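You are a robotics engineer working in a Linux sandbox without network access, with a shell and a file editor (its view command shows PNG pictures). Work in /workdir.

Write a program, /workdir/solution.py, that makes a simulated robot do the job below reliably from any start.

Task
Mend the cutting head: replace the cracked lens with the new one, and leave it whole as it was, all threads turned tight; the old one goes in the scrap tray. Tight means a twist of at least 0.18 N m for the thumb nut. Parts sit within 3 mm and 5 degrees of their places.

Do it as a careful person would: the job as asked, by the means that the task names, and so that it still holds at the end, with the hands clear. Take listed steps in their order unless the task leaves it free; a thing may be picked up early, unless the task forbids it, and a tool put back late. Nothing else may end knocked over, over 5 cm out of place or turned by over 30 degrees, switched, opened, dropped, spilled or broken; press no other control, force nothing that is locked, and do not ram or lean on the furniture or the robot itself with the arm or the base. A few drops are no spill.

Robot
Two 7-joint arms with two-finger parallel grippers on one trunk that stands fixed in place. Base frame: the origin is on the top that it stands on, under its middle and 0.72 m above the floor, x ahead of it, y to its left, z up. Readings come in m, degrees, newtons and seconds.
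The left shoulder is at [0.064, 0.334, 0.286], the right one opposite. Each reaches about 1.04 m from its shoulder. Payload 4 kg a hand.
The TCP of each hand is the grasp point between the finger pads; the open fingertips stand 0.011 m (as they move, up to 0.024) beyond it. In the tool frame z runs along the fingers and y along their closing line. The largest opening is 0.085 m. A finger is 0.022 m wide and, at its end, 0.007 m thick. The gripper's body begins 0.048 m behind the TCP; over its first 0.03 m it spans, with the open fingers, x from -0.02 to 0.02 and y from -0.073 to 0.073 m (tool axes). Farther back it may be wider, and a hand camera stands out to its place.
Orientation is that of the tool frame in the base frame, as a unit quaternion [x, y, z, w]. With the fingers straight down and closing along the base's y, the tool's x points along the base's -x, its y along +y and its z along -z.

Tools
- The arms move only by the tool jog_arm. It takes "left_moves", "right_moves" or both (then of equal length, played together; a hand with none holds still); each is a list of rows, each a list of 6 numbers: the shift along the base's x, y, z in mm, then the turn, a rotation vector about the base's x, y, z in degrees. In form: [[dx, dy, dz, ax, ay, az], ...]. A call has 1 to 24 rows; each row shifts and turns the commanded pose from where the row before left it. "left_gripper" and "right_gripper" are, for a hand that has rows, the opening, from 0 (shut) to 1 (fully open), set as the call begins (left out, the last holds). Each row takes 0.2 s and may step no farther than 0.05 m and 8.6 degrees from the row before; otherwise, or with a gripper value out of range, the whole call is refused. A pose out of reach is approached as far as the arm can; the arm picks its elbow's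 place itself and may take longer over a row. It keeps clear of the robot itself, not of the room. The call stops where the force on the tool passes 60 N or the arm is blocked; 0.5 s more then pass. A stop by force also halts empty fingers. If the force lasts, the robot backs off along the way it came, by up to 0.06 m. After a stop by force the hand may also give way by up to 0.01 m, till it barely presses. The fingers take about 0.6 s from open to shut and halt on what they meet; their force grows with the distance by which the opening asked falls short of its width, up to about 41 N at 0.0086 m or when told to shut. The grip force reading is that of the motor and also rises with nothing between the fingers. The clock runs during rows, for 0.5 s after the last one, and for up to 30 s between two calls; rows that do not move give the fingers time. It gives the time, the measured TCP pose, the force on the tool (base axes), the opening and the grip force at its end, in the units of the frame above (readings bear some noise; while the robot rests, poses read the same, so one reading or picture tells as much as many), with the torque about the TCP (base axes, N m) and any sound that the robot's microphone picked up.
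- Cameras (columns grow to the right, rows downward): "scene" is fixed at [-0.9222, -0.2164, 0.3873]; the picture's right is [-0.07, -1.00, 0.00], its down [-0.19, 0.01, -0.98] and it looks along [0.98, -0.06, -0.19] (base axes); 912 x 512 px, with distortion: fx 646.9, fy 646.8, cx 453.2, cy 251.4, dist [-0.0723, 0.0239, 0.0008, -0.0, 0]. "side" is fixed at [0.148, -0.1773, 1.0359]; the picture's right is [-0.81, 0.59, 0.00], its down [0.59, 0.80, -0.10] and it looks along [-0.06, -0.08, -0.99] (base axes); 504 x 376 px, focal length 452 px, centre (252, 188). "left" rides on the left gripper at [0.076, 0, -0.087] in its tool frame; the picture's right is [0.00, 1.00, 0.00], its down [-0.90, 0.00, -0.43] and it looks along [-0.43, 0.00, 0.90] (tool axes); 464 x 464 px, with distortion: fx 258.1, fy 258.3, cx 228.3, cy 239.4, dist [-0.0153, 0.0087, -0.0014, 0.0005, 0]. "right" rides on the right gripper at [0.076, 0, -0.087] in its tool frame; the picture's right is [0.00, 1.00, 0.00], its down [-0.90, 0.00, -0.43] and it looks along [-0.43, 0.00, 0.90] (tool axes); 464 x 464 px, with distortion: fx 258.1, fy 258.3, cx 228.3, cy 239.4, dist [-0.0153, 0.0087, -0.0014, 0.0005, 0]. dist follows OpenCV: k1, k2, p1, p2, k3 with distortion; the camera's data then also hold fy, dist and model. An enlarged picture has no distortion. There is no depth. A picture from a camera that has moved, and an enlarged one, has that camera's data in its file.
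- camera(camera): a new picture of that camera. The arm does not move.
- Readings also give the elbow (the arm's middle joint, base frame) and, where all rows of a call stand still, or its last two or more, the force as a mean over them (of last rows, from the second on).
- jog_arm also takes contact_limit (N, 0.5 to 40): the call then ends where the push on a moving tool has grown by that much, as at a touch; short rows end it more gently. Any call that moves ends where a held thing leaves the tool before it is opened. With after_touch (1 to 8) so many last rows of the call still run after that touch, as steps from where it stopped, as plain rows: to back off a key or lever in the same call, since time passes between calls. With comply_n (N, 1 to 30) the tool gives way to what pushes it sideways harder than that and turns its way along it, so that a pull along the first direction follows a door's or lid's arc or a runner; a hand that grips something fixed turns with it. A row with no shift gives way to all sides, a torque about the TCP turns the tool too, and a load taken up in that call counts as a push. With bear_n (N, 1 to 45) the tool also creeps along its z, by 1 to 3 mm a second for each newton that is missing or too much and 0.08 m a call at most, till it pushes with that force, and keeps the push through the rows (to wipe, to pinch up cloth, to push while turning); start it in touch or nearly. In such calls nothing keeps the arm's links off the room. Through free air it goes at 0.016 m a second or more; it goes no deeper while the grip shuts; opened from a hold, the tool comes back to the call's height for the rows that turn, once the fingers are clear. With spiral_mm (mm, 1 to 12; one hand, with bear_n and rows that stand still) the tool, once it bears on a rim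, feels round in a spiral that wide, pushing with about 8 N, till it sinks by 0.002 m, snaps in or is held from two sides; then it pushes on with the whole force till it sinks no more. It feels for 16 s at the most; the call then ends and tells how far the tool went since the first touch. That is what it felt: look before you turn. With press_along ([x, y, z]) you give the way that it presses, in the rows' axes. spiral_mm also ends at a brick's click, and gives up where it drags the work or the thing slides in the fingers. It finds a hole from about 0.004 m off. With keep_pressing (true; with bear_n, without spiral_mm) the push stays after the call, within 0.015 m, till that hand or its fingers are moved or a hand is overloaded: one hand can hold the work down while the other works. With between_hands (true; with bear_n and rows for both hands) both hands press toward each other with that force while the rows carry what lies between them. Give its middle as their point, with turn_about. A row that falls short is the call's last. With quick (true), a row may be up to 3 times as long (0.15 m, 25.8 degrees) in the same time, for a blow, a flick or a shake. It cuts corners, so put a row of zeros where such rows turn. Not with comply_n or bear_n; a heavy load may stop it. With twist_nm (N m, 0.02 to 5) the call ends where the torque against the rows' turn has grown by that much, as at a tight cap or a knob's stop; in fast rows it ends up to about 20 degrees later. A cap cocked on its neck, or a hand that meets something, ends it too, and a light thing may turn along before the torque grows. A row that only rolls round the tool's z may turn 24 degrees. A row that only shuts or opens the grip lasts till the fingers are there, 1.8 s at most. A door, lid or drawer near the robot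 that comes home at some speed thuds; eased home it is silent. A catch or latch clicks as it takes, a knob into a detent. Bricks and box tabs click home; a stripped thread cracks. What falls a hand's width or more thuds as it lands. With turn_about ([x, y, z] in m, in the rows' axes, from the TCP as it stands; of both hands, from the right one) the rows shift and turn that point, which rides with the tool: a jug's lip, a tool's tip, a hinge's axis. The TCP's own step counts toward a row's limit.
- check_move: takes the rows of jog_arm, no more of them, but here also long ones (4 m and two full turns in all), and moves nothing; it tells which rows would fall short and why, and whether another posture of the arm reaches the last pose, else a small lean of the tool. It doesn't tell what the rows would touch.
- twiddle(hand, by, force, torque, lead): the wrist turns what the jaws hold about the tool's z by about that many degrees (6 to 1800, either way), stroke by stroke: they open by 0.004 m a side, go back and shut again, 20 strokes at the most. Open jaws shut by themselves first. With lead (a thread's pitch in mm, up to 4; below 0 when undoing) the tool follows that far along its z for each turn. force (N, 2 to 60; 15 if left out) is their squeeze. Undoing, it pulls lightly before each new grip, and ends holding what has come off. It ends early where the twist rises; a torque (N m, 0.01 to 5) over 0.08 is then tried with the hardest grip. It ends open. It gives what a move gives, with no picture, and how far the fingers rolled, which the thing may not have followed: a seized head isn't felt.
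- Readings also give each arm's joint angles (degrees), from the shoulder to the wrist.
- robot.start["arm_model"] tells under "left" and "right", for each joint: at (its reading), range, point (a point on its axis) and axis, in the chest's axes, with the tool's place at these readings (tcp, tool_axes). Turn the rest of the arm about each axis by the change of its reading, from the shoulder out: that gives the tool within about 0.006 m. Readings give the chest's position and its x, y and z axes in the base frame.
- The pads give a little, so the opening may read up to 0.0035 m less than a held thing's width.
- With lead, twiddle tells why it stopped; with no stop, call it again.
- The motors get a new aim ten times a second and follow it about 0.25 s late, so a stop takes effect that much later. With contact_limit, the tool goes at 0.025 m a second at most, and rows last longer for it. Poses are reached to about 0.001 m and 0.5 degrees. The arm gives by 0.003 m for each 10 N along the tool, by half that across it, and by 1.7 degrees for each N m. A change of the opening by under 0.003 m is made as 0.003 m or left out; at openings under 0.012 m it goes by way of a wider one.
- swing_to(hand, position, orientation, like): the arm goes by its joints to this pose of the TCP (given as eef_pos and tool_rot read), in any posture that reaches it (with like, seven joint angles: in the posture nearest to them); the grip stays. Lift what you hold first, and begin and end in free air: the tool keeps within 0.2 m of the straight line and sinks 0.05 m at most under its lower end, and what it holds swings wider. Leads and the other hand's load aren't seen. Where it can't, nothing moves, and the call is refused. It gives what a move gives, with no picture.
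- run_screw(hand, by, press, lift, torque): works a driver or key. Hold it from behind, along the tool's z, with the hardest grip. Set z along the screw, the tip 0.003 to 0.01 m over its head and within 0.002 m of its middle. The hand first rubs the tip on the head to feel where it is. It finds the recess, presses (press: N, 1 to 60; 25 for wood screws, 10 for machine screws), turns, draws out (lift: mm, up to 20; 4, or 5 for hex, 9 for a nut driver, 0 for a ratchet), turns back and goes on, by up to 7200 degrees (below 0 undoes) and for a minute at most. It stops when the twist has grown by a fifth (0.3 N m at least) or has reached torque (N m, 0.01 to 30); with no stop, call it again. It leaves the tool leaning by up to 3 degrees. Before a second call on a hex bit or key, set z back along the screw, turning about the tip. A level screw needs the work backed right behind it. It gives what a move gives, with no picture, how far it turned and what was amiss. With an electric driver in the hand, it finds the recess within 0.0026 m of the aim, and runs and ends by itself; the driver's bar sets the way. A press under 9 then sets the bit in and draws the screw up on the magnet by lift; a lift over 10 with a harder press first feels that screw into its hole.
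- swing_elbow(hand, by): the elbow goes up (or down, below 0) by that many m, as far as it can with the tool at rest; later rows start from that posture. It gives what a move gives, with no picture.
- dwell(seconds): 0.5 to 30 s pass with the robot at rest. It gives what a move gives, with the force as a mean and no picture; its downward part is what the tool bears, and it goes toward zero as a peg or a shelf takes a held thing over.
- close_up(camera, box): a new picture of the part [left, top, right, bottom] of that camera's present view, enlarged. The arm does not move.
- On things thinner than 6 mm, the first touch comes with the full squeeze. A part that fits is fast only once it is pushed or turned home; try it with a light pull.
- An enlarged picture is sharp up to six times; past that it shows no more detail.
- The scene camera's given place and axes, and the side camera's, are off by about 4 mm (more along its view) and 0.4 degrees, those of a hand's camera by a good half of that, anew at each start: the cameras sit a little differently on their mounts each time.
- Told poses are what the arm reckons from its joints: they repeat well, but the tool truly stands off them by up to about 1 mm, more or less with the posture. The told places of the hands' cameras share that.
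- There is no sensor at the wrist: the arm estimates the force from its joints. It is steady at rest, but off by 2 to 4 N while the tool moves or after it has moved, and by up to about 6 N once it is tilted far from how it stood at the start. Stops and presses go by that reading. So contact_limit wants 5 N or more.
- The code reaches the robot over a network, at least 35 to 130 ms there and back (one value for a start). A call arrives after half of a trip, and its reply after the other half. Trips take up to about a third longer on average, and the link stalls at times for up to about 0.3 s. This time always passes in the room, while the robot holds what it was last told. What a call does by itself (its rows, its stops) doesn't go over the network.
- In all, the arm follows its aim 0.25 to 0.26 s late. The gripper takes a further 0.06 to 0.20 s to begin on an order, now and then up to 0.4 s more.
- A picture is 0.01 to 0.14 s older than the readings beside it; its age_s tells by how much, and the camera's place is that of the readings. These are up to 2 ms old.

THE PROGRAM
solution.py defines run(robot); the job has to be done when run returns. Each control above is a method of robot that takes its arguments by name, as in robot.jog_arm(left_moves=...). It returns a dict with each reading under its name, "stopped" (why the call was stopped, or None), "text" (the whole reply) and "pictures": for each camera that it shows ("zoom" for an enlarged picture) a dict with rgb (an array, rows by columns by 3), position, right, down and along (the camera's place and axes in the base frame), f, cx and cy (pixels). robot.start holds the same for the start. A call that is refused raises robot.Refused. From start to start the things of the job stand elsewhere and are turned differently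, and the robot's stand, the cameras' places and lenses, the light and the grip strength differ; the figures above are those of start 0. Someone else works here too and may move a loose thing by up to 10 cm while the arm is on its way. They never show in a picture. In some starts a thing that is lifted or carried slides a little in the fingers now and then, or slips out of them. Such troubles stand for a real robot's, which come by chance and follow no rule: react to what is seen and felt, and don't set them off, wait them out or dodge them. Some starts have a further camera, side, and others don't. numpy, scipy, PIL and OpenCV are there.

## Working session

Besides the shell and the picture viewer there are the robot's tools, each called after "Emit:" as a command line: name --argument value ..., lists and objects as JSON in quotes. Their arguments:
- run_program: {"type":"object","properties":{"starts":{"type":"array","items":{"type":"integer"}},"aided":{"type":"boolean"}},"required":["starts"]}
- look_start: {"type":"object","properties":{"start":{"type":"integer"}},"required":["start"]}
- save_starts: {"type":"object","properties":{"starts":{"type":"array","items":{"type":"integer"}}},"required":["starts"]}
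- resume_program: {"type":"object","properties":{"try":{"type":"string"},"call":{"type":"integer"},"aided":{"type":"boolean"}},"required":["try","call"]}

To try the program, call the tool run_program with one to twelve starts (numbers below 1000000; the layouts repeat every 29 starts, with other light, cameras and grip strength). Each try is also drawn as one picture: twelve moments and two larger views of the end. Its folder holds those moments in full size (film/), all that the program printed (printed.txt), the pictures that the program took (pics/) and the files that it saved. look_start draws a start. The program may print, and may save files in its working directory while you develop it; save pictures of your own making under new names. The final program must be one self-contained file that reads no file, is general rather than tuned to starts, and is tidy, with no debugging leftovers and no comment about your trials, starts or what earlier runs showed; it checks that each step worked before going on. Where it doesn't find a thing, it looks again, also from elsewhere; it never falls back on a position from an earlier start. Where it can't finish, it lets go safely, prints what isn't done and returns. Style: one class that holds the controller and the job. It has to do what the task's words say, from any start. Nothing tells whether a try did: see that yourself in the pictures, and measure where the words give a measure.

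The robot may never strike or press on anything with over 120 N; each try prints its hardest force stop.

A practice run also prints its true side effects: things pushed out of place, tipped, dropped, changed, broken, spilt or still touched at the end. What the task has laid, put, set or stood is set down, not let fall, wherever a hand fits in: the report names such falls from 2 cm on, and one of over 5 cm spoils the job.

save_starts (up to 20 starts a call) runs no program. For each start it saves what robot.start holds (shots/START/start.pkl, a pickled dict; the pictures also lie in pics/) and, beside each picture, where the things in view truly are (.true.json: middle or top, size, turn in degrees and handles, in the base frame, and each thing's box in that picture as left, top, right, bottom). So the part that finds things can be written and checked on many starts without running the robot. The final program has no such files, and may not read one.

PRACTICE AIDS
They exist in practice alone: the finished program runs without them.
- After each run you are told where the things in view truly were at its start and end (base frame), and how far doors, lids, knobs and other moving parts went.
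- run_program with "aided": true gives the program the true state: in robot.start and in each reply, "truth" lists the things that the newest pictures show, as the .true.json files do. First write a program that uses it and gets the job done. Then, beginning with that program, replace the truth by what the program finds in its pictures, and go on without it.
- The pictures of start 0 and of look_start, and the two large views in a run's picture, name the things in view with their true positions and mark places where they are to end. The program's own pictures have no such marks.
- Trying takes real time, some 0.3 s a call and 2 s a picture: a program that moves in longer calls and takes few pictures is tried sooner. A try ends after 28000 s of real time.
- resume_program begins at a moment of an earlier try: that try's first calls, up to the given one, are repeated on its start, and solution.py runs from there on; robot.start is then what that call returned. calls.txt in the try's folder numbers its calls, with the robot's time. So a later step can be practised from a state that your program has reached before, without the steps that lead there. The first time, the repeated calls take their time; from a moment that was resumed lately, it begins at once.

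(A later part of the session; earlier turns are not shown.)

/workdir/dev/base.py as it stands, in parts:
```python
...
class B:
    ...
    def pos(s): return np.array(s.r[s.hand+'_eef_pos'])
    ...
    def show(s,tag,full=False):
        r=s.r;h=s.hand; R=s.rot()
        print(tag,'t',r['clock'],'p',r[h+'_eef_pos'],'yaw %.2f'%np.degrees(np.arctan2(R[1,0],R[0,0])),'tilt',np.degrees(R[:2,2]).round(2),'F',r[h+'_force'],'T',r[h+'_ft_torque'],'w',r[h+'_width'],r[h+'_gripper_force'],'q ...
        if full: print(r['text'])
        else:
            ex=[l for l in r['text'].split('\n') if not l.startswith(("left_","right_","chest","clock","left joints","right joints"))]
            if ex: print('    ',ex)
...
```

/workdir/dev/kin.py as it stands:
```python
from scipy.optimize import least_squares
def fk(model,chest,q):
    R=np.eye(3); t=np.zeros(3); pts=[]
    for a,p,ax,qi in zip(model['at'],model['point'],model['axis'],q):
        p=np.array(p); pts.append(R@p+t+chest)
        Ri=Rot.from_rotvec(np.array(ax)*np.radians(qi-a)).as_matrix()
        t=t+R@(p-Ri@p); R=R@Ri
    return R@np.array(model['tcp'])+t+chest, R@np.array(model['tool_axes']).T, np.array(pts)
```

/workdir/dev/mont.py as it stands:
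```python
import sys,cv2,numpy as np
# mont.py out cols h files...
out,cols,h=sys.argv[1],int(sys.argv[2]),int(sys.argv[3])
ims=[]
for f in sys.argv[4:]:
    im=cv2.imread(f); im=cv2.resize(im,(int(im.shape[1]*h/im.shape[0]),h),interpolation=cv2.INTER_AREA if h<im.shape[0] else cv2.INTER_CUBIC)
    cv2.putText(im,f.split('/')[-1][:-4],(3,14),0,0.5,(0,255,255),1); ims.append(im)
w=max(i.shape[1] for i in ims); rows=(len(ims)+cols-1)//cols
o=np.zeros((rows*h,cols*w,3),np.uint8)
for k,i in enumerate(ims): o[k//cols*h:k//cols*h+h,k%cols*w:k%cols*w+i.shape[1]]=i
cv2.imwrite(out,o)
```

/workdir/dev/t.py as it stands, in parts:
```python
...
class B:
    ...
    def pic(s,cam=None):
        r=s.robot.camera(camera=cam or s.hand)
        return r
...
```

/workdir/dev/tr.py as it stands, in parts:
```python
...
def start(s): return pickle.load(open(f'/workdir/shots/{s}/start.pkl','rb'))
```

```bash
cat /workdir/runs/009_start9/log.txt
```

```text
go [0.3 0.  0.3] t 2.8 p [0.2998, 0.0007, 0.2995] yaw 99.82 tilt [ 0.01 -0.16] F [-0.8, -0.5, 1.0] T [0.24, -0.07, -0.04] w 0.0364 0.0 q [55.8, 14.6, 2.4, 90.9, -0.5, 74.7, 46.5] stop None
go [0.22  0.036 0.2  ] t 4.5 p [0.2199, 0.0356, 0.1996] yaw 60.10 tilt [-0.1  -0.06] F [0.3, 0.0, 0.4] T [0.1, 0.12, -0.01] w 0.0364 0.0 q [71.8, 19.0, 7.3, 104.8, -2.8, 56.5, -3.2] stop None
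air+2 62.3:0.07 | 64.1:0.02 | 66.2:0.01 | 68.1:-0.04 | 70.0:0.09 | 72.3:0.00 | 74.4:-0.08 | 76.4:0.00 | 78.2:-0.08 | 80.0:-0.05 | 82.3:-0.06 | 84.2:-0.01
air-2 82.3:0.02 | 80.4:-0.04 | 78.4:0.02 | 76.0:-0.07 | 74.3:-0.07 | 72.5:-0.05 | 70.0:0.01 | 68.1:-0.10 | 66.3:-0.11 | 64.3:-0.03 | 62.4:0.03 | 60.3:0.06
air-10 50.2:0.00 | 40.2:0.04 | 30.2:0.03 | 20.2:-0.10 | 10.1:-0.06 | -0.1:0.01 | -9.8:-0.04 | -19.9:-0.05 | -29.8:0.06 | -40.0:-0.08
air+96 56.3:0.01 dt1.9 | 152.3:0.00 dt2.0
air-192 -40.0:0.01 dt2.9
air twist .2 152.3:-0.10 dt3.0
air twist .1 145.2:-0.11 dt1.0['stopped in row 2 (right hand): the torque grew by the amount asked; the commanded pose i
go [0.22  0.036 0.16 ] t 47.2 p [0.2203, 0.0367, 0.1611] yaw 60.16 tilt [0.3  0.17] F [-1.6, -0.2, 1.6] T [-0.03, -0.12, 0.06] w 0.0364 0.1 q [27.8, 34.9, -57.8, 106.9, 35.2, 57.9, -40.5] stop None
go [0.22  0.036 0.131] t 48.6 p [0.2199, 0.0354, 0.1304] yaw 60.16 tilt [-0.47  0.13] F [0.5, 0.1, 0.5] T [0.06, 0.13, 0.02] w 0.0364 0.0 q [29.2, 37.6, -55.0, 109.2, 37.7, 53.5, -42.2] stop None
shut t 49.9 p [0.2198, 0.0353, 0.1303] yaw 60.26 tilt [-0.47  0.12] F [1.1, 0.2, 0.6] T [0.14, 0.14, -0.07] w 0.0256 42.9 q [29.2, 37.6, -55.0, 109.2, 37.7, 53.5, -42.1] stop None
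(90.0, 0.084)
loosen 62.1:-0.06 n92 | 64.1:-0.08 n94 | 65.9:-0.08 n96 | 68.0:-0.04 n98 | 70.2:0.15 n100 | 72.0:-0.06 n102 | 74.2:-0.04 n104 | 76.0:-0.05 n106 | 78.0:-0.01 n108 | 80.2:-0.01 n110 | 82.0:-0.01 n112 | 84.0:-0.09 n114 | 86.0:-0.03 n116 | 88.1:-0.06 n118 | 90.0:-0.07 n120 | 92.1:0.03 n123 | 94.0:0.04 n124 | 96.0:0.02 n126 | 98.0:0.06 n129 | 100.1:-0.07 n131
tighten 98.1:-0.12 n129 | 96.0:0.05 n126 | 94.2:0.07 n125 | 92.1:-0.06 n123 | 90.3:-0.03 n121 | 88.3:0.03 n119 | 86.0:-0.04 n117 | 84.2:0.00 n115 | 82.1:-0.07 n113 | 80.3:-0.03 n111 | 78.0:0.06 n109 | 76.0:0.01 n107 | 74.2:-0.07 n105 | 72.2:0.06 n103 | 70.2:0.10 n101 | 68.2:0.03 n99 | 66.3:0.11 n97 | 64.3:0.11 n96 | 62.3:-0.13 n94 | 60.1:0.19 n92 | 58.4:0.06 n90 | 56.1:0.00 n88 | 54.1:0.07 n86 | 52.4:0.12 n85 | 50.3:0.06 n83 | 48.3:-0.02 n81 | 46.5:0.05 n79 | 44.4:0.00 n78 | 42.5:0.10 n76 | 40.4:0.22 n74 | 38.5:0.22 n73 | 36.5:0.25 n71 | 34.4:-0.08 n69 | 32.6:0.19 n68 | 30.7:0.29 n66 | 28.8:0.23 n64 | 26.6:0.34 n63 | 25.0:0.36 n61 | 22.7:0.44 n60 | 21.0:0.30 n58 | 18.8:0.32 n57 | 16.6:0.27 n57 | 14.9:0.21 n57 | 12.5:0.09 n57 | 10.7:0.10 n57
end t 116.8 p [0.2196, 0.0358, 0.1307] yaw 10.67 tilt [-0.23 -0.02] F [0.1, 0.9, 0.7] T [-0.18, -0.07, 0.1] w 0.026 42.9 q [36.6, 32.4, -42.4, 109.4, 28.2, 49.2, -82.8] stop None
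tighten 5.2:-0.09 n57 | 0.6:0.19 n57 | -4.4:0.26 n56 | -9.1:0.34 n53 | -14.5:0.23 n53 | -19.7:0.09 n53 | -24.5:0.20 n53 | -29.3:0.20 n53 | -34.2:0.28 n52 | -39.3:0.27 n52
open t 128.8 p [0.2199, 0.0359, 0.1308] yaw -39.88 tilt [-0.07  0.15] F [-0.1, -0.1, 1.7] T [0.03, 0.02, 0.06] w 0.0344 0.0 q [45.6, 28.5, -28.4, 109.8, 18.2, 45.9, -123.7] stop None
(52.0, 0.084)
shut t 130.2 p [0.2199, 0.036, 0.1309] yaw -39.88 tilt [-0.07  0.15] F [-0.3, -0.4, 1.8] T [0.2, -0.1, 0.14] w 0.026 42.8 q [45.6, 28.5, -28.4, 109.8, 18.1, 45.9, -123.7] stop None
(52.0, 0.084)
loosen -37.6:-0.34 n52 | -34.1:-0.22 n53 | -31.6:-0.18 n53 | -28.2:-0.22 n53 | -25.7:-0.27 n53 | -22.7:-0.44 n53 | -19.7:-0.33 n55 | -16.4:-0.34 n58 | -13.3:-0.40 n61 | -10.4:-0.27 n64 | -7.3:-0.22 n67 | -4.4:-0.31 n70 | -1.1:-0.08 n73 | 1.6:-0.39 n76 | 4.8:-0.22 n79 | 7.9:-0.14 n82 | 10.8:-0.18 n85 | 13.9:-0.11 n88 | 16.9:-0.10 n91 | 19.8:0.05 n94
```

```bash
cd /workdir/dev; cat > vis.py <<'E'
import numpy as np, cv2, json, glob
from scipy.optimize import least_squares
from scipy.ndimage import gaussian_filter1d
from scipy.spatial.transform import Rotation
def load(f):
    p=json.load(open(f[:-4]+'.json')); p={k:(np.array(v) if isinstance(v,list) else v) for k,v in p.items()}
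    p['rgb']=cv2.imread(f)[:,:,::-1].copy(); return p
def frame(at=(0,0,0),yaw=0.,pitch=0.,roll=0.):
    T=np.eye(4); T[:3,:3]=Rotation.from_euler('ZYX',[yaw,pitch,roll],degrees=True).as_matrix(); T[:3,3]=at; return T
def carry(T,P): return np.asarray(P)@T[:3,:3].T+T[:3,3]
def project(pic,P):
    d=np.asarray(P)-pic['position']; z=np.maximum(d@pic['along'],1e-3)
    x,y=d@pic['right']/z,d@pic['down']/z
    k1,k2,p1,p2,k3=pic.get('dist',np.zeros(5)); r=np.minimum(x*x+y*y,2.5)
    g=1+r*(k1+r*(k2+r*k3))
    x,y=x*g+2*p1*x*y+p2*(r+2*x*x),y*g+p1*(r+2*y*y)+2*p2*x*y
    return np.stack([pic['cx']+pic['f']*x,pic['cy']+pic.get('fy',pic['f'])*y],-1)
def sample(img,uv):
    uv=np.asarray(uv,np.float32)
    return cv2.remap(img,uv[...,0],uv[...,1],cv2.INTER_LINEAR,borderMode=cv2.BORDER_REPLICATE)
def plate_outline(th,cr=0.008,hr=0.0034,L=0.046,W=0.018,holes=True):
    P=[];N=[]
    for sx,sy,a0 in((1,1,0),(-1,1,90),(-1,-1,180),(1,-1,270)):
        for a in np.radians(a0+np.array([10,33,57,80])):
            n=[np.cos(a),np.sin(a)]; P.append([sx*(L-cr)+cr*n[0],sy*(W-cr)+cr*n[1]]); N.append(n)
    for s in(1,-1):
        for x in np.linspace(-0.036,0.036,22): P.append([x,s*W]); N.append([0,s])
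        for y in np.linspace(-0.009,0.009,8): P.append([s*L,y]); N.append([s,0])
        if holes:
          for a in np.radians(np.arange(0,360,18)):
            n=np.array([np.cos(a),np.sin(a)]); P.append([s*0.034,0]+hr*n); N.append(-n)
    P=np.c_[P,np.full(len(P),th)]; N=np.array(N)
    return P,np.c_[-N[:,1],N[:,0],np.zeros(len(N))]
def edges(pic,P,T,reach):
    uv=project(pic,P); t=project(pic,P+1e-4*T)-uv; t/=np.linalg.norm(t,axis=1)[:,None]+1e-12
    n=np.c_[-t[:,1],t[:,0]]
    scale=pic['f']/((P-pic['position'])@pic['along']).mean()
    half=max(4.,reach*scale); s=np.arange(-half,half+.01,.5)
    at=uv[:,None]+s[None,:,None]*n[:,None]
    img=pic['rgb'].astype(np.float32)
    prof=sum(sample(img,at+k*t[:,None]) for k in(-1,0,1))/3
    g=np.linalg.norm(gaussian_filter1d(prof,1.6,axis=1,order=1,mode='nearest'),axis=2)*2
    pk=(g[:,1:-1]>=g[:,:-2])&(g[:,1:-1]>g[:,2:])&(g[:,1:-1]>np.maximum(9,0.45*g.max(1))[:,None])
    i=pk.argmax(1)+1; r=np.arange(len(P)); a,b,c=g[r,i-1],g[r,i],g[r,i+1]
    off=s[i]+.25*(a-c)/np.minimum(a-2*b+c,-1e-6)
    return uv+off[:,None]*n,n,pk.any(1),scale
def fit(pics,model,x0,sigma,reaches=(0.004,0.002,0.001,0.001)):
    x0=np.array(x0,float); sigma=np.array(sigma,float); z=np.zeros(len(x0))
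    for reach in reaches:
        E=[edges(p,*model(x0+z*sigma,p),reach) for p in pics]
        def miss(z):
            return [((project(p,model(x0+z*sigma,p)[0])-e)*n).sum(1)[ok]/sc for p,(e,n,ok,sc) in zip(pics,E)]
        z=least_squares(lambda z:np.r_[np.concatenate(miss(z))/(reach/5),z*.3],z,loss='cauchy',diff_step=None,max_nfev=15).x
    m=np.concatenate(miss(z))
    return x0+z*sigma,(np.abs(m)<0.0003).sum()/sum(len(e[0]) for e in E),np.median(np.abs(m)),E
def draw(pic,P,E=None):
    im=pic['rgb'][:,:,::-1].copy()
    for u in project(pic,P): cv2.circle(im,tuple((u*16).astype(int)),16,(0,255,255),-1,cv2.LINE_AA,4)
    if E is not None:
        for u in E[0][E[2]]: cv2.circle(im,tuple((u*16).astype(int)),12,(255,0,255),-1,cv2.LINE_AA,4)
    return im
E
cat > t1.py <<'E'
from vis import *
np.set_printoptions(precision=2,suppress=True,linewidth=200)
D='../runs/008_start14/pics/%03d_zoom.png'
for n,c,th in((79,(.2,-.14),.014),(99,(.311,-.2),.012),(124,(.25,-.09),.010)):
    p=load(D%n)
    def model(x,p):
        P,T=plate_outline(th,*x[4:8]); F=frame(x[:3],x[3],x[8],x[9]); return carry(F,P),T@F[:3,:3].T
    x,q,m,E=fit([p],model,[*c,0,-45,.008,.0034,.046,.018,0,0],[.005,.005,.005,5,.002,.001,.001,.001,3,3],(.005,.004,.002,.001,.001))
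    print(n,x*[1e3,1e3,1e3,1,1e3,1e3,1e3,1e3,1,1],q,m*1e3)
for run in ('008_start14','008_start27'):
  fs=sorted(glob.glob(f'../runs/{run}/pics/*zoom.png'))
  Z=[l for l in open(f'../runs/{run}/log.txt') if l.startswith('zoom')]
  for f,l in zip(fs,Z):
    c=np.array(l[6:-2].split(),float)
    if abs(c[0]-.177)<1e-4 and abs(c[1]+.276)<1e-4 and c[2] in(.084,.07,.058,.048):
        p=load(f); P,T=plate_outline(c[2],holes=False)
        def model(x,p):
            F=frame(x[:3],x[3]); return carry(F,P),T@F[:3,:3].T
        x,q,m,E=fit([p],model,[.1768,-.2758,0,-45],[.005,.005,.005,5],(.005,.004,.002,.001,.001))
        print(f[-25:],c[2],(x-[.1768,-.2758,0,-45])*[1e3,1e3,1e3,1],round(q,2),round(m*1e3,3))
E
python3 t1.py
```

```text
79 [ 199.74 -139.35    3.82  -45.43    8.28    3.31   46.11   18.11   -0.13    0.18] 1.0 0.020462356181053593
99 [ 309.5  -198.45    3.78  -45.32    8.29    3.32   46.08   18.06   -0.31    0.08] 1.0 0.021558173130242955
124 [249.01 -88.56   3.48 -45.3    8.4    3.31  46.1   18.09  -0.21   0.06] 1.0 0.024425263577076636
start14/pics/006_zoom.png 0.084 [-1.46  1.09  4.16 -0.22] 0.78 0.028
start14/pics/008_zoom.png 0.084 [-0.88  0.26  3.94 -0.24] 0.7 0.054
start14/pics/011_zoom.png 0.084 [-1.   -0.57  3.71 -0.27] 0.72 0.07
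start14/pics/062_zoom.png 0.084 [-0.96  0.82  3.84 -0.25] 1.0 0.047
start14/pics/066_zoom.png 0.084 [-0.99  0.96  3.85 -0.35] 0.78 0.077
start14/pics/083_zoom.png 0.07 [-1.03  0.51  4.37 -0.27] 0.99 0.073
start14/pics/087_zoom.png 0.07 [-1.33  1.    3.48 -0.21] 0.79 0.049
start14/pics/103_zoom.png 0.058 [-1.72  0.39  3.32 -0.28] 0.97 0.037
start14/pics/111_zoom.png 0.058 [-0.82  1.17  3.56 -0.33] 0.79 0.065
start14/pics/128_zoom.png 0.048 [-1.01  0.44  4.42 -0.34] 0.97 0.062
start14/pics/136_zoom.png 0.048 [-0.9   1.14  3.63 -0.39] 0.8 0.07
start27/pics/006_zoom.png 0.084 [ 0.1   2.23 -0.67 -0.22] 0.8 0.057
start27/pics/008_zoom.png 0.084 [-1.48  0.57  0.5  -0.25] 0.7 0.086
start27/pics/011_zoom.png 0.084 [-1.35 -0.49 -0.41 -0.35] 0.75 0.075
start27/pics/062_zoom.png 0.084 [-0.33  1.58  0.11 -0.23] 1.0 0.042
start27/pics/066_zoom.png 0.084 [ 0.18  1.88 -0.48 -0.27] 0.79 0.056
start27/pics/083_zoom.png 0.07 [-0.43  1.57  0.17 -0.25] 0.97 0.055
start27/pics/087_zoom.png 0.07 [-0.05  1.77 -0.77 -0.24] 0.8 0.081
start27/pics/103_zoom.png 0.058 [-0.84  1.64 -0.47 -0.31] 0.97 0.036
start27/pics/107_zoom.png 0.058 [-0.05  2.21 -1.11 -0.18] 0.76 0.083
start27/pics/124_zoom.png 0.048 [-0.07  1.99 -0.42 -0.36] 0.97 0.052
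start27/pics/132_zoom.png 0.048 [-0.09  1.52 -0.36 -0.03] 0.79 0.05
```

```bash
cd /workdir; cat dev/base.py dev/kin.py > solution.py; cat >> solution.py <<'E'
import sys
def run(robot):
    sys.stdout=open('log.txt','w',buffering=1)
    H={h:B(robot,h) for h in('left','right')}
    rows={}
    for h,b in H.items():
        sg=1 if h=='left' else -1
        p=b.pos(); S=np.array([0.06,0.33*sg]); r=np.linalg.norm(p[:2]-S)
        up=np.r_[S+(p[:2]-S)*min(1,0.59/r),max(p[2],0.335)]
        mid=p+[0,0,min(0.02,up[2]-p[2])]
        az=np.degrees(np.arctan2(*(p[:2]-S)[::-1])); j7=-sg*robot.start[h+'_joint angles'][6]
        yaw=180+360*round((az+j7-180)/360)
        g=np.array([0.34,0.24*sg,0.40])
        rows[h]=[[*(mid-p)*1000,0,0,0],[0]*6]+[[*(up-mid)*500,0,0,0]]*2+[[*(g-up)*1000/24,0,0,(-10*sg-yaw)/24]]*24
    for s in (slice(0,4),slice(4,28)):
        r=robot.jog_arm(**{h+'_moves':np.array(v[s],float).tolist() for h,v in rows.items()})
        for b in H.values(): b.r.update(r); b.show('go')
    for c in('left','right','scene'): robot.camera(camera=c)
E
```

```text
(no output)
```

Emit:
run_program --starts '[29,30,37,39,40,46,49,53,57,41,33,32]'

```text
start 29: the program ran to its end; ended at 7 s after 5 calls; force stops 0; side effects: none; picture: runs/010_start29/film.png
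truly, at the start (base frame, m): new lens middle [0.023, -0.177, 0.006], turned 125.0 degrees; spacer plate middle [0.177, -0.276, 0.053], turned -45.0 degrees; window cell middle [0.177, -0.276, 0.064], turned -45.0 degrees; nozzle block middle [0.177, -0.276, 0.086], turned -45.0 degrees; thumb nut middle [0.153, -0.252, 0.101], turned -45.0 degrees; thumb nut middle [0.201, -0.3, 0.101], turned -45.0 degrees; cracked lens middle [0.177, -0.276, 0.042], turned -45.0 degrees; scrap top [0.308, -0.414, 0.004], turned -81.0 degrees; scrap tray middle [0.308, -0.414, 0.015], turned -81.0 degrees; leaflet middle [0.275, 0.002, 0.133], turned -38.0 degrees
truly, at the end (base frame, m): new lens middle [0.023, -0.177, 0.006], turned 125.0 degrees; spacer plate middle [0.177, -0.276, 0.053], turned -45.0 degrees; window cell middle [0.177, -0.276, 0.064], turned -45.0 degrees; nozzle block middle [0.177, -0.276, 0.086], turned -45.0 degrees; thumb nut middle [0.153, -0.252, 0.101], turned -45.0 degrees; thumb nut middle [0.201, -0.3, 0.101], turned -45.0 degrees; cracked lens middle [0.177, -0.276, 0.042], turned -45.0 degrees; scrap top [0.308, -0.414, 0.004], turned -81.0 degrees; leaflet middle [0.275, 0.002, 0.133], turned -38.0 degrees; scrap tray middle [0.308, -0.414, 0.015], turned -81.0 degrees

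start 30: the program ran to its end; ended at 7 s after 5 calls; force stops 0; side effects: none; picture: runs/010_start30/film.png
truly, at the start (base frame, m): new lens middle [0.344, 0.281, 0.006], turned -144.0 degrees; spacer plate middle [0.22, 0.37, 0.053], turned 90.0 degrees; window cell middle [0.22, 0.37, 0.064], turned 90.0 degrees; nozzle block middle [0.22, 0.37, 0.086], turned 90.0 degrees; thumb nut middle [0.22, 0.336, 0.101], turned 90.0 degrees; thumb nut middle [0.22, 0.404, 0.101], turned 90.0 degrees; cracked lens middle [0.22, 0.37, 0.042], turned 90.0 degrees; scrap top [0.172, 0.508, 0.004], turned 115.0 degrees; red lead middle [0.32, -0.118, 0.003]; purple lead middle [0.24, -0.118, 0.003]; blue lead middle [0.16, -0.118, 0.003]; red plug middle [0.341, -0.226, 0.006], turned 180.0 degrees; red plug middle [0.299, -0.226, 0.006], turned 180.0 degrees; purple plug middle [0.261, -0.229, 0.006], turned 180.0 degrees; purple plug middle [0.219, -0.229, 0.006], turned 180.0 degrees; scrap tray middle [0.172, 0.508, 0.015], turned 115.0 degrees
truly, at the end (base frame, m): new lens middle [0.344, 0.281, 0.006], turned -144.0 degrees; spacer plate middle [0.22, 0.37, 0.053], turned 90.0 degrees; window cell middle [0.22, 0.37, 0.064], turned 90.0 degrees; nozzle block middle [0.22, 0.37, 0.086], turned 90.0 degrees; thumb nut middle [0.22, 0.336, 0.101], turned 90.0 degrees; thumb nut middle [0.22, 0.404, 0.101], turned 90.0 degrees; cracked lens middle [0.22, 0.37, 0.042], turned 90.0 degrees; scrap top [0.172, 0.508, 0.004], turned 115.0 degrees; red plug middle [0.341, -0.226, 0.006], turned 180.0 degrees; red plug middle [0.299, -0.226, 0.006], turned 180.0 degrees; purple plug middle [0.261, -0.229, 0.006], turned 180.0 degrees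; purple plug middle [0.219, -0.229, 0.006], turned 180.0 degrees; red lead middle [0.32, -0.118, 0.003]; blue plug middle [0.181, -0.228, 0.007], turned 180.0 degrees; purple lead middle [0.24, -0.118, 0.003]; blue plug middle [0.139, -0.228, 0.007], turned 180.0 degrees

start 37: the program ran to its end; ended at 7 s after 5 calls; force stops 0; side effects: none; picture: runs/010_start37/film.png
truly, at the start (base frame, m): new lens middle [0.413, -0.087, 0.006], turned 49.0 degrees; spacer plate middle [0.42, 0.07, 0.053], turned 90.0 degrees; window cell middle [0.42, 0.07, 0.064], turned 90.0 degrees; nozzle block middle [0.42, 0.07, 0.086], turned 90.0 degrees; thumb nut middle [0.42, 0.036, 0.101], turned 90.0 degrees; thumb nut middle [0.42, 0.104, 0.101], turned 90.0 degrees; cracked lens middle [0.42, 0.07, 0.042], turned 90.0 degrees; scrap top [0.453, 0.276, 0.004], turned 57.0 degrees; scrap tray middle [0.453, 0.276, 0.015], turned 57.0 degrees; leaflet middle [0.172, 0.025, 0.133], turned 87.0 degrees; purple lead middle [0.44, -0.418, 0.003]; red lead middle [0.52, -0.418, 0.003]; blue lead middle [0.36, -0.418, 0.003]
truly, at the end (base frame, m): new lens middle [0.413, -0.087, 0.006], turned 49.0 degrees; spacer plate middle [0.42, 0.07, 0.053], turned 90.0 degrees; window cell middle [0.42, 0.07, 0.064], turned 90.0 degrees; nozzle block middle [0.42, 0.07, 0.086], turned 90.0 degrees; thumb nut middle [0.42, 0.036, 0.101], turned 90.0 degrees; thumb nut middle [0.42, 0.104, 0.101], turned 90.0 degrees; cracked lens middle [0.42, 0.07, 0.042], turned 90.0 degrees; scrap top [0.453, 0.276, 0.004], turned 57.0 degrees; scrap tray middle [0.453, 0.276, 0.015], turned 57.0 degrees; leaflet middle [0.172, 0.025, 0.133], turned 87.0 degrees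; blue lead middle [0.36, -0.418, 0.003]; purple lead middle [0.44, -0.418, 0.003]

start 39: the program ran to its end; ended at 7 s after 5 calls; force stops 0; side effects: none; picture: runs/010_start39/film.png
truly, at the start (base frame, m): new lens middle [0.1, -0.208, 0.006], turned 58.0 degrees; spacer plate middle [0.177, -0.276, 0.053], turned -45.0 degrees; window cell middle [0.177, -0.276, 0.064], turned -45.0 degrees; nozzle block middle [0.177, -0.276, 0.086], turned -45.0 degrees; thumb nut middle [0.153, -0.252, 0.101], turned -45.0 degrees; thumb nut middle [0.201, -0.3, 0.101], turned -45.0 degrees; cracked lens middle [0.177, -0.276, 0.042], turned -45.0 degrees; scrap top [0.408, -0.381, 0.004], turned -28.0 degrees; leaflet middle [0.334, -0.039, 0.133], turned -46.0 degrees; scrap tray middle [0.408, -0.381, 0.015], turned -28.0 degrees
truly, at the end (base frame, m): new lens middle [0.1, -0.208, 0.006], turned 58.0 degrees; spacer plate middle [0.177, -0.276, 0.053], turned -45.0 degrees; window cell middle [0.177, -0.276, 0.064], turned -45.0 degrees; nozzle block middle [0.177, -0.276, 0.086], turned -45.0 degrees; thumb nut middle [0.153, -0.252, 0.101], turned -45.0 degrees; thumb nut middle [0.201, -0.3, 0.101], turned -45.0 degrees; cracked lens middle [0.177, -0.276, 0.042], turned -45.0 degrees; scrap top [0.408, -0.381, 0.004], turned -28.0 degrees; leaflet middle [0.334, -0.039, 0.133], turned -46.0 degrees; scrap tray middle [0.408, -0.381, 0.015], turned -28.0 degrees

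start 40: the program ran to its end; ended at 7 s after 5 calls; force stops 0; side effects: none; picture: runs/010_start40/film.png
truly, at the start (base frame, m): new lens middle [0.046, -0.147, 0.006], turned -174.0 degrees; spacer plate middle [0.177, -0.276, 0.053], turned -45.0 degrees; window cell middle [0.177, -0.276, 0.064], turned -45.0 degrees; nozzle block middle [0.177, -0.276, 0.086], turned -45.0 degrees; thumb nut middle [0.153, -0.252, 0.101], turned -45.0 degrees; thumb nut middle [0.201, -0.3, 0.101], turned -45.0 degrees; cracked lens middle [0.177, -0.276, 0.042], turned -45.0 degrees; scrap top [0.361, -0.354, 0.004], turned -75.0 degrees; leaflet middle [0.385, -0.026, 0.133], turned -39.0 degrees; scrap tray middle [0.361, -0.354, 0.015], turned -75.0 degrees
truly, at the end (base frame, m): new lens middle [0.046, -0.147, 0.006], turned -174.0 degrees; spacer plate middle [0.177, -0.276, 0.053], turned -45.0 degrees; window cell middle [0.177, -0.276, 0.064], turned -45.0 degrees; nozzle block middle [0.177, -0.276, 0.086], turned -45.0 degrees; thumb nut middle [0.153, -0.252, 0.101], turned -45.0 degrees; thumb nut middle [0.201, -0.3, 0.101], turned -45.0 degrees; cracked lens middle [0.177, -0.276, 0.042], turned -45.0 degrees; scrap top [0.361, -0.354, 0.004], turned -75.0 degrees; leaflet middle [0.385, -0.026, 0.133], turned -39.0 degrees; scrap tray middle [0.361, -0.354, 0.015], turned -75.0 degrees

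start 46: the program ran to its end; ended at 7 s after 5 calls; force stops 0; side effects: none; picture: runs/010_start46/film.png
truly, at the start (base frame, m): new lens middle [0.162, -0.37, 0.006], turned -173.0 degrees; spacer plate middle [0.177, -0.276, 0.053], turned -45.0 degrees; window cell middle [0.177, -0.276, 0.064], turned -45.0 degrees; nozzle block middle [0.177, -0.276, 0.086], turned -45.0 degrees; thumb nut middle [0.153, -0.252, 0.101], turned -45.0 degrees; thumb nut middle [0.201, -0.3, 0.101], turned -45.0 degrees; cracked lens middle [0.177, -0.276, 0.042], turned -45.0 degrees; scrap top [0.269, -0.481, 0.004], turned -57.0 degrees; leaflet middle [0.37, -0.158, 0.133], turned -32.0 degrees; scrap tray middle [0.269, -0.481, 0.015], turned -57.0 degrees
truly, at the end (base frame, m): new lens middle [0.162, -0.37, 0.006], turned -173.0 degrees; spacer plate middle [0.177, -0.276, 0.053], turned -45.0 degrees; window cell middle [0.177, -0.276, 0.064], turned -45.0 degrees; nozzle block middle [0.177, -0.276, 0.086], turned -45.0 degrees; thumb nut middle [0.153, -0.252, 0.101], turned -45.0 degrees; thumb nut middle [0.201, -0.3, 0.101], turned -45.0 degrees; cracked lens middle [0.177, -0.276, 0.042], turned -45.0 degrees; scrap top [0.269, -0.481, 0.004], turned -57.0 degrees; leaflet middle [0.37, -0.158, 0.133], turned -32.0 degrees

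start 49: the program ran to its end; ended at 7 s after 5 calls; force stops 0; side effects: none; picture: runs/010_start49/film.png
truly, at the start (base frame, m): new lens middle [0.172, 0.205, 0.006], turned -76.0 degrees; spacer plate middle [0.22, 0.32, 0.053], turned 90.0 degrees; window cell middle [0.22, 0.32, 0.064], turned 90.0 degrees; nozzle block middle [0.22, 0.32, 0.086], turned 90.0 degrees; thumb nut middle [0.22, 0.286, 0.101], turned 90.0 degrees; thumb nut middle [0.22, 0.354, 0.101], turned 90.0 degrees; cracked lens middle [0.22, 0.32, 0.042], turned 90.0 degrees; scrap top [0.332, 0.526, 0.004], turned 84.0 degrees; scrap tray middle [0.332, 0.526, 0.015], turned 84.0 degrees; red lead middle [0.32, -0.168, 0.003]
truly, at the end (base frame, m): new lens middle [0.172, 0.205, 0.006], turned -76.0 degrees; spacer plate middle [0.22, 0.32, 0.053], turned 90.0 degrees; window cell middle [0.22, 0.32, 0.064], turned 90.0 degrees; nozzle block middle [0.22, 0.32, 0.086], turned 90.0 degrees; thumb nut middle [0.22, 0.286, 0.101], turned 90.0 degrees; thumb nut middle [0.22, 0.354, 0.101], turned 90.0 degrees; cracked lens middle [0.22, 0.32, 0.042], turned 90.0 degrees; scrap top [0.332, 0.526, 0.004], turned 84.0 degrees; red plug middle [0.341, -0.276, 0.006], turned 180.0 degrees; red plug middle [0.299, -0.276, 0.006], turned 180.0 degrees; purple plug middle [0.261, -0.278, 0.006], turned -180.0 degrees; red lead middle [0.32, -0.168, 0.003]; purple plug middle [0.219, -0.278, 0.006], turned -180.0 degrees; purple lead middle [0.24, -0.168, 0.003]; blue plug middle [0.181, -0.278, 0.007], turned 180.0 degrees; blue lead middle [0.16, -0.168, 0.003]

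start 53: the program ran to its end; ended at 7 s after 5 calls; force stops 0; side effects: none; picture: runs/010_start53/film.png
truly, at the start (base frame, m): new lens middle [0.03, -0.104, 0.006], turned 134.0 degrees; spacer plate middle [0.177, -0.276, 0.053], turned -45.0 degrees; window cell middle [0.177, -0.276, 0.064], turned -45.0 degrees; nozzle block middle [0.177, -0.276, 0.086], turned -45.0 degrees; thumb nut middle [0.153, -0.252, 0.101], turned -45.0 degrees; thumb nut middle [0.201, -0.3, 0.101], turned -45.0 degrees; cracked lens middle [0.177, -0.276, 0.042], turned -45.0 degrees; scrap top [0.252, -0.472, 0.004], turned -67.0 degrees; leaflet middle [0.388, -0.096, 0.133], turned -49.0 degrees; scrap tray middle [0.252, -0.472, 0.015], turned -67.0 degrees
truly, at the end (base frame, m): new lens middle [0.03, -0.104, 0.006], turned 134.0 degrees; spacer plate middle [0.177, -0.276, 0.053], turned -45.0 degrees; window cell middle [0.177, -0.276, 0.064], turned -45.0 degrees; nozzle block middle [0.177, -0.276, 0.086], turned -45.0 degrees; thumb nut middle [0.153, -0.252, 0.101], turned -45.0 degrees; thumb nut middle [0.201, -0.3, 0.101], turned -45.0 degrees; cracked lens middle [0.177, -0.276, 0.042], turned -45.0 degrees; scrap top [0.252, -0.472, 0.004], turned -67.0 degrees; leaflet middle [0.388, -0.096, 0.133], turned -49.0 degrees

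start 57: the program ran to its end; ended at 7 s after 5 calls; force stops 0; side effects: none; picture: runs/010_start57/film.png
truly, at the start (base frame, m): new lens middle [0.339, 0.228, 0.006], turned 4.0 degrees; spacer plate middle [0.22, 0.37, 0.053], turned 90.0 degrees; window cell middle [0.22, 0.37, 0.064], turned 90.0 degrees; nozzle block middle [0.22, 0.37, 0.086], turned 90.0 degrees; thumb nut middle [0.22, 0.336, 0.101], turned 90.0 degrees; thumb nut middle [0.22, 0.404, 0.101], turned 90.0 degrees; cracked lens middle [0.22, 0.37, 0.042], turned 90.0 degrees; scrap top [0.106, 0.533, 0.004], turned 62.0 degrees; red lead middle [0.32, -0.118, 0.003]; scrap tray middle [0.106, 0.533, 0.015], turned 62.0 degrees; purple lead middle [0.24, -0.118, 0.003]
truly, at the end (base frame, m): new lens middle [0.339, 0.228, 0.006], turned 4.0 degrees; spacer plate middle [0.22, 0.37, 0.053], turned 90.0 degrees; window cell middle [0.22, 0.37, 0.064], turned 90.0 degrees; nozzle block middle [0.22, 0.37, 0.086], turned 90.0 degrees; thumb nut middle [0.22, 0.336, 0.101], turned 90.0 degrees; thumb nut middle [0.22, 0.404, 0.101], turned 90.0 degrees; cracked lens middle [0.22, 0.37, 0.042], turned 90.0 degrees; scrap top [0.106, 0.533, 0.004], turned 62.0 degrees; red plug middle [0.341, -0.226, 0.006], turned 180.0 degrees; red plug middle [0.299, -0.226, 0.006], turned 180.0 degrees; purple plug middle [0.261, -0.229, 0.006], turned 180.0 degrees; purple plug middle [0.219, -0.229, 0.006], turned 180.0 degrees; red lead middle [0.32, -0.118, 0.003]; blue plug middle [0.181, -0.228, 0.007], turned 180.0 degrees; purple lead middle [0.24, -0.118, 0.003]; blue plug middle [0.139, -0.228, 0.007], turned 180.0 degrees

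start 41: the program ran to its end; ended at 7 s after 5 calls; force stops 0; side effects: none; picture: runs/010_start41/film.png
truly, at the start (base frame, m): new lens middle [0.017, -0.181, 0.006], turned -14.0 degrees; spacer plate middle [0.177, -0.276, 0.053], turned -45.0 degrees; window cell middle [0.177, -0.276, 0.064], turned -45.0 degrees; nozzle block middle [0.177, -0.276, 0.086], turned -45.0 degrees; thumb nut middle [0.153, -0.252, 0.101], turned -45.0 degrees; thumb nut middle [0.201, -0.3, 0.101], turned -45.0 degrees; cracked lens middle [0.177, -0.276, 0.042], turned -45.0 degrees; scrap top [0.274, -0.501, 0.004], turned -69.0 degrees; leaflet middle [0.434, -0.159, 0.133], turned -58.0 degrees; scrap tray middle [0.274, -0.501, 0.015], turned -69.0 degrees
truly, at the end (base frame, m): new lens middle [0.017, -0.181, 0.006], turned -14.0 degrees; spacer plate middle [0.177, -0.276, 0.053], turned -45.0 degrees; window cell middle [0.177, -0.276, 0.064], turned -45.0 degrees; nozzle block middle [0.177, -0.276, 0.086], turned -45.0 degrees; thumb nut middle [0.153, -0.252, 0.101], turned -45.0 degrees; thumb nut middle [0.201, -0.3, 0.101], turned -45.0 degrees; cracked lens middle [0.177, -0.276, 0.042], turned -45.0 degrees; scrap top [0.274, -0.501, 0.004], turned -69.0 degrees; leaflet middle [0.434, -0.159, 0.133], turned -58.0 degrees

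start 33: the program ran to its end; ended at 7 s after 5 calls; force stops 0; side effects: none; picture: runs/010_start33/film.png
truly, at the start (base frame, m): new lens middle [0.204, -0.013, 0.006], turned 124.0 degrees; spacer plate middle [0.22, 0.27, 0.053], turned 90.0 degrees; window cell middle [0.22, 0.27, 0.064], turned 90.0 degrees; nozzle block middle [0.22, 0.27, 0.086], turned 90.0 degrees; thumb nut middle [0.22, 0.236, 0.101], turned 90.0 degrees; thumb nut middle [0.22, 0.304, 0.101], turned 90.0 degrees; cracked lens middle [0.22, 0.27, 0.042], turned 90.0 degrees; scrap top [0.206, 0.442, 0.004], turned 123.0 degrees; red lead middle [0.32, -0.218, 0.003]; scrap tray middle [0.206, 0.442, 0.015], turned 123.0 degrees; purple lead middle [0.24, -0.218, 0.003]
truly, at the end (base frame, m): new lens middle [0.204, -0.013, 0.006], turned 124.0 degrees; spacer plate middle [0.22, 0.27, 0.053], turned 90.0 degrees; window cell middle [0.22, 0.27, 0.064], turned 90.0 degrees; nozzle block middle [0.22, 0.27, 0.086], turned 90.0 degrees; thumb nut middle [0.22, 0.236, 0.101], turned 90.0 degrees; thumb nut middle [0.22, 0.304, 0.101], turned 90.0 degrees; cracked lens middle [0.22, 0.27, 0.042], turned 90.0 degrees; scrap top [0.206, 0.442, 0.004], turned 123.0 degrees; red lead middle [0.32, -0.218, 0.003]; red plug middle [0.341, -0.326, 0.006], turned 180.0 degrees; red plug middle [0.299, -0.326, 0.006], turned 180.0 degrees; purple lead middle [0.24, -0.218, 0.003]; purple plug middle [0.261, -0.329, 0.006], turned 180.0 degrees; purple plug middle [0.219, -0.329, 0.006], turned 180.0 degrees; blue plug middle [0.181, -0.328, 0.007], turned 180.0 degrees; blue lead middle [0.16, -0.218, 0.003]

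start 32: the program ran to its end; ended at 7 s after 5 calls; force stops 0; side effects: none; picture: runs/010_start32/film.png
truly, at the start (base frame, m): new lens middle [0.218, -0.094, 0.006], turned -64.0 degrees; spacer plate middle [0.177, -0.276, 0.053], turned -45.0 degrees; window cell middle [0.177, -0.276, 0.064], turned -45.0 degrees; nozzle block middle [0.177, -0.276, 0.086], turned -45.0 degrees; thumb nut middle [0.153, -0.252, 0.101], turned -45.0 degrees; thumb nut middle [0.201, -0.3, 0.101], turned -45.0 degrees; cracked lens middle [0.177, -0.276, 0.042], turned -45.0 degrees; scrap top [0.32, -0.275, 0.004], turned -56.0 degrees; leaflet middle [0.447, -0.071, 0.133], turned -48.0 degrees; scrap tray middle [0.32, -0.275, 0.015], turned -56.0 degrees
truly, at the end (base frame, m): new lens middle [0.218, -0.094, 0.006], turned -64.0 degrees; spacer plate middle [0.177, -0.276, 0.053], turned -45.0 degrees; window cell middle [0.177, -0.276, 0.064], turned -45.0 degrees; nozzle block middle [0.177, -0.276, 0.086], turned -45.0 degrees; thumb nut middle [0.153, -0.252, 0.101], turned -45.0 degrees; thumb nut middle [0.201, -0.3, 0.101], turned -45.0 degrees; cracked lens middle [0.177, -0.276, 0.042], turned -45.0 degrees; scrap top [0.32, -0.275, 0.004], turned -56.0 degrees; leaflet middle [0.447, -0.071, 0.133], turned -48.0 degrees; scrap tray middle [0.32, -0.275, 0.015], turned -56.0 degrees
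```

```bash
cd /workdir; grep -l -E 'reach|stop [a-z]' runs/010*/log.txt; cat runs/010_start37/log.txt | tail -2; F=""; for s in 29 30 37 39 46 53 57 41; do for c in left right; do f=$(ls runs/010_start$s/pics/*_$c.png | tail -1); cp $f /tmp/s${s}_$c.png; F="$F /tmp/s${s}_$c.png"; done; done; python3 dev/mont.py dev/a.png 6 330 $F
```

```text
go t 6.7 p [0.3405, 0.2397, 0.4011] yaw -10.10 tilt [0.25 0.21] F [-1.6, 1.0, 0.2] T [-0.21, -0.21, -0.17] w 0.0853 0.0 q [37.4, -3.5, 18.1, 92.5, 1.3, 90.7, -9.2] stop None
go t 6.7 p [0.3403, -0.2405, 0.4006] yaw 9.76 tilt [-0.01  0.11] F [-0.3, -1.0, 1.2] T [0.08, -0.04, -0.11] w 0.0853 0.1 q [-0.6, -2.4, -16.8, 91.6, -0.8, 90.7, -6.4] stop None
```

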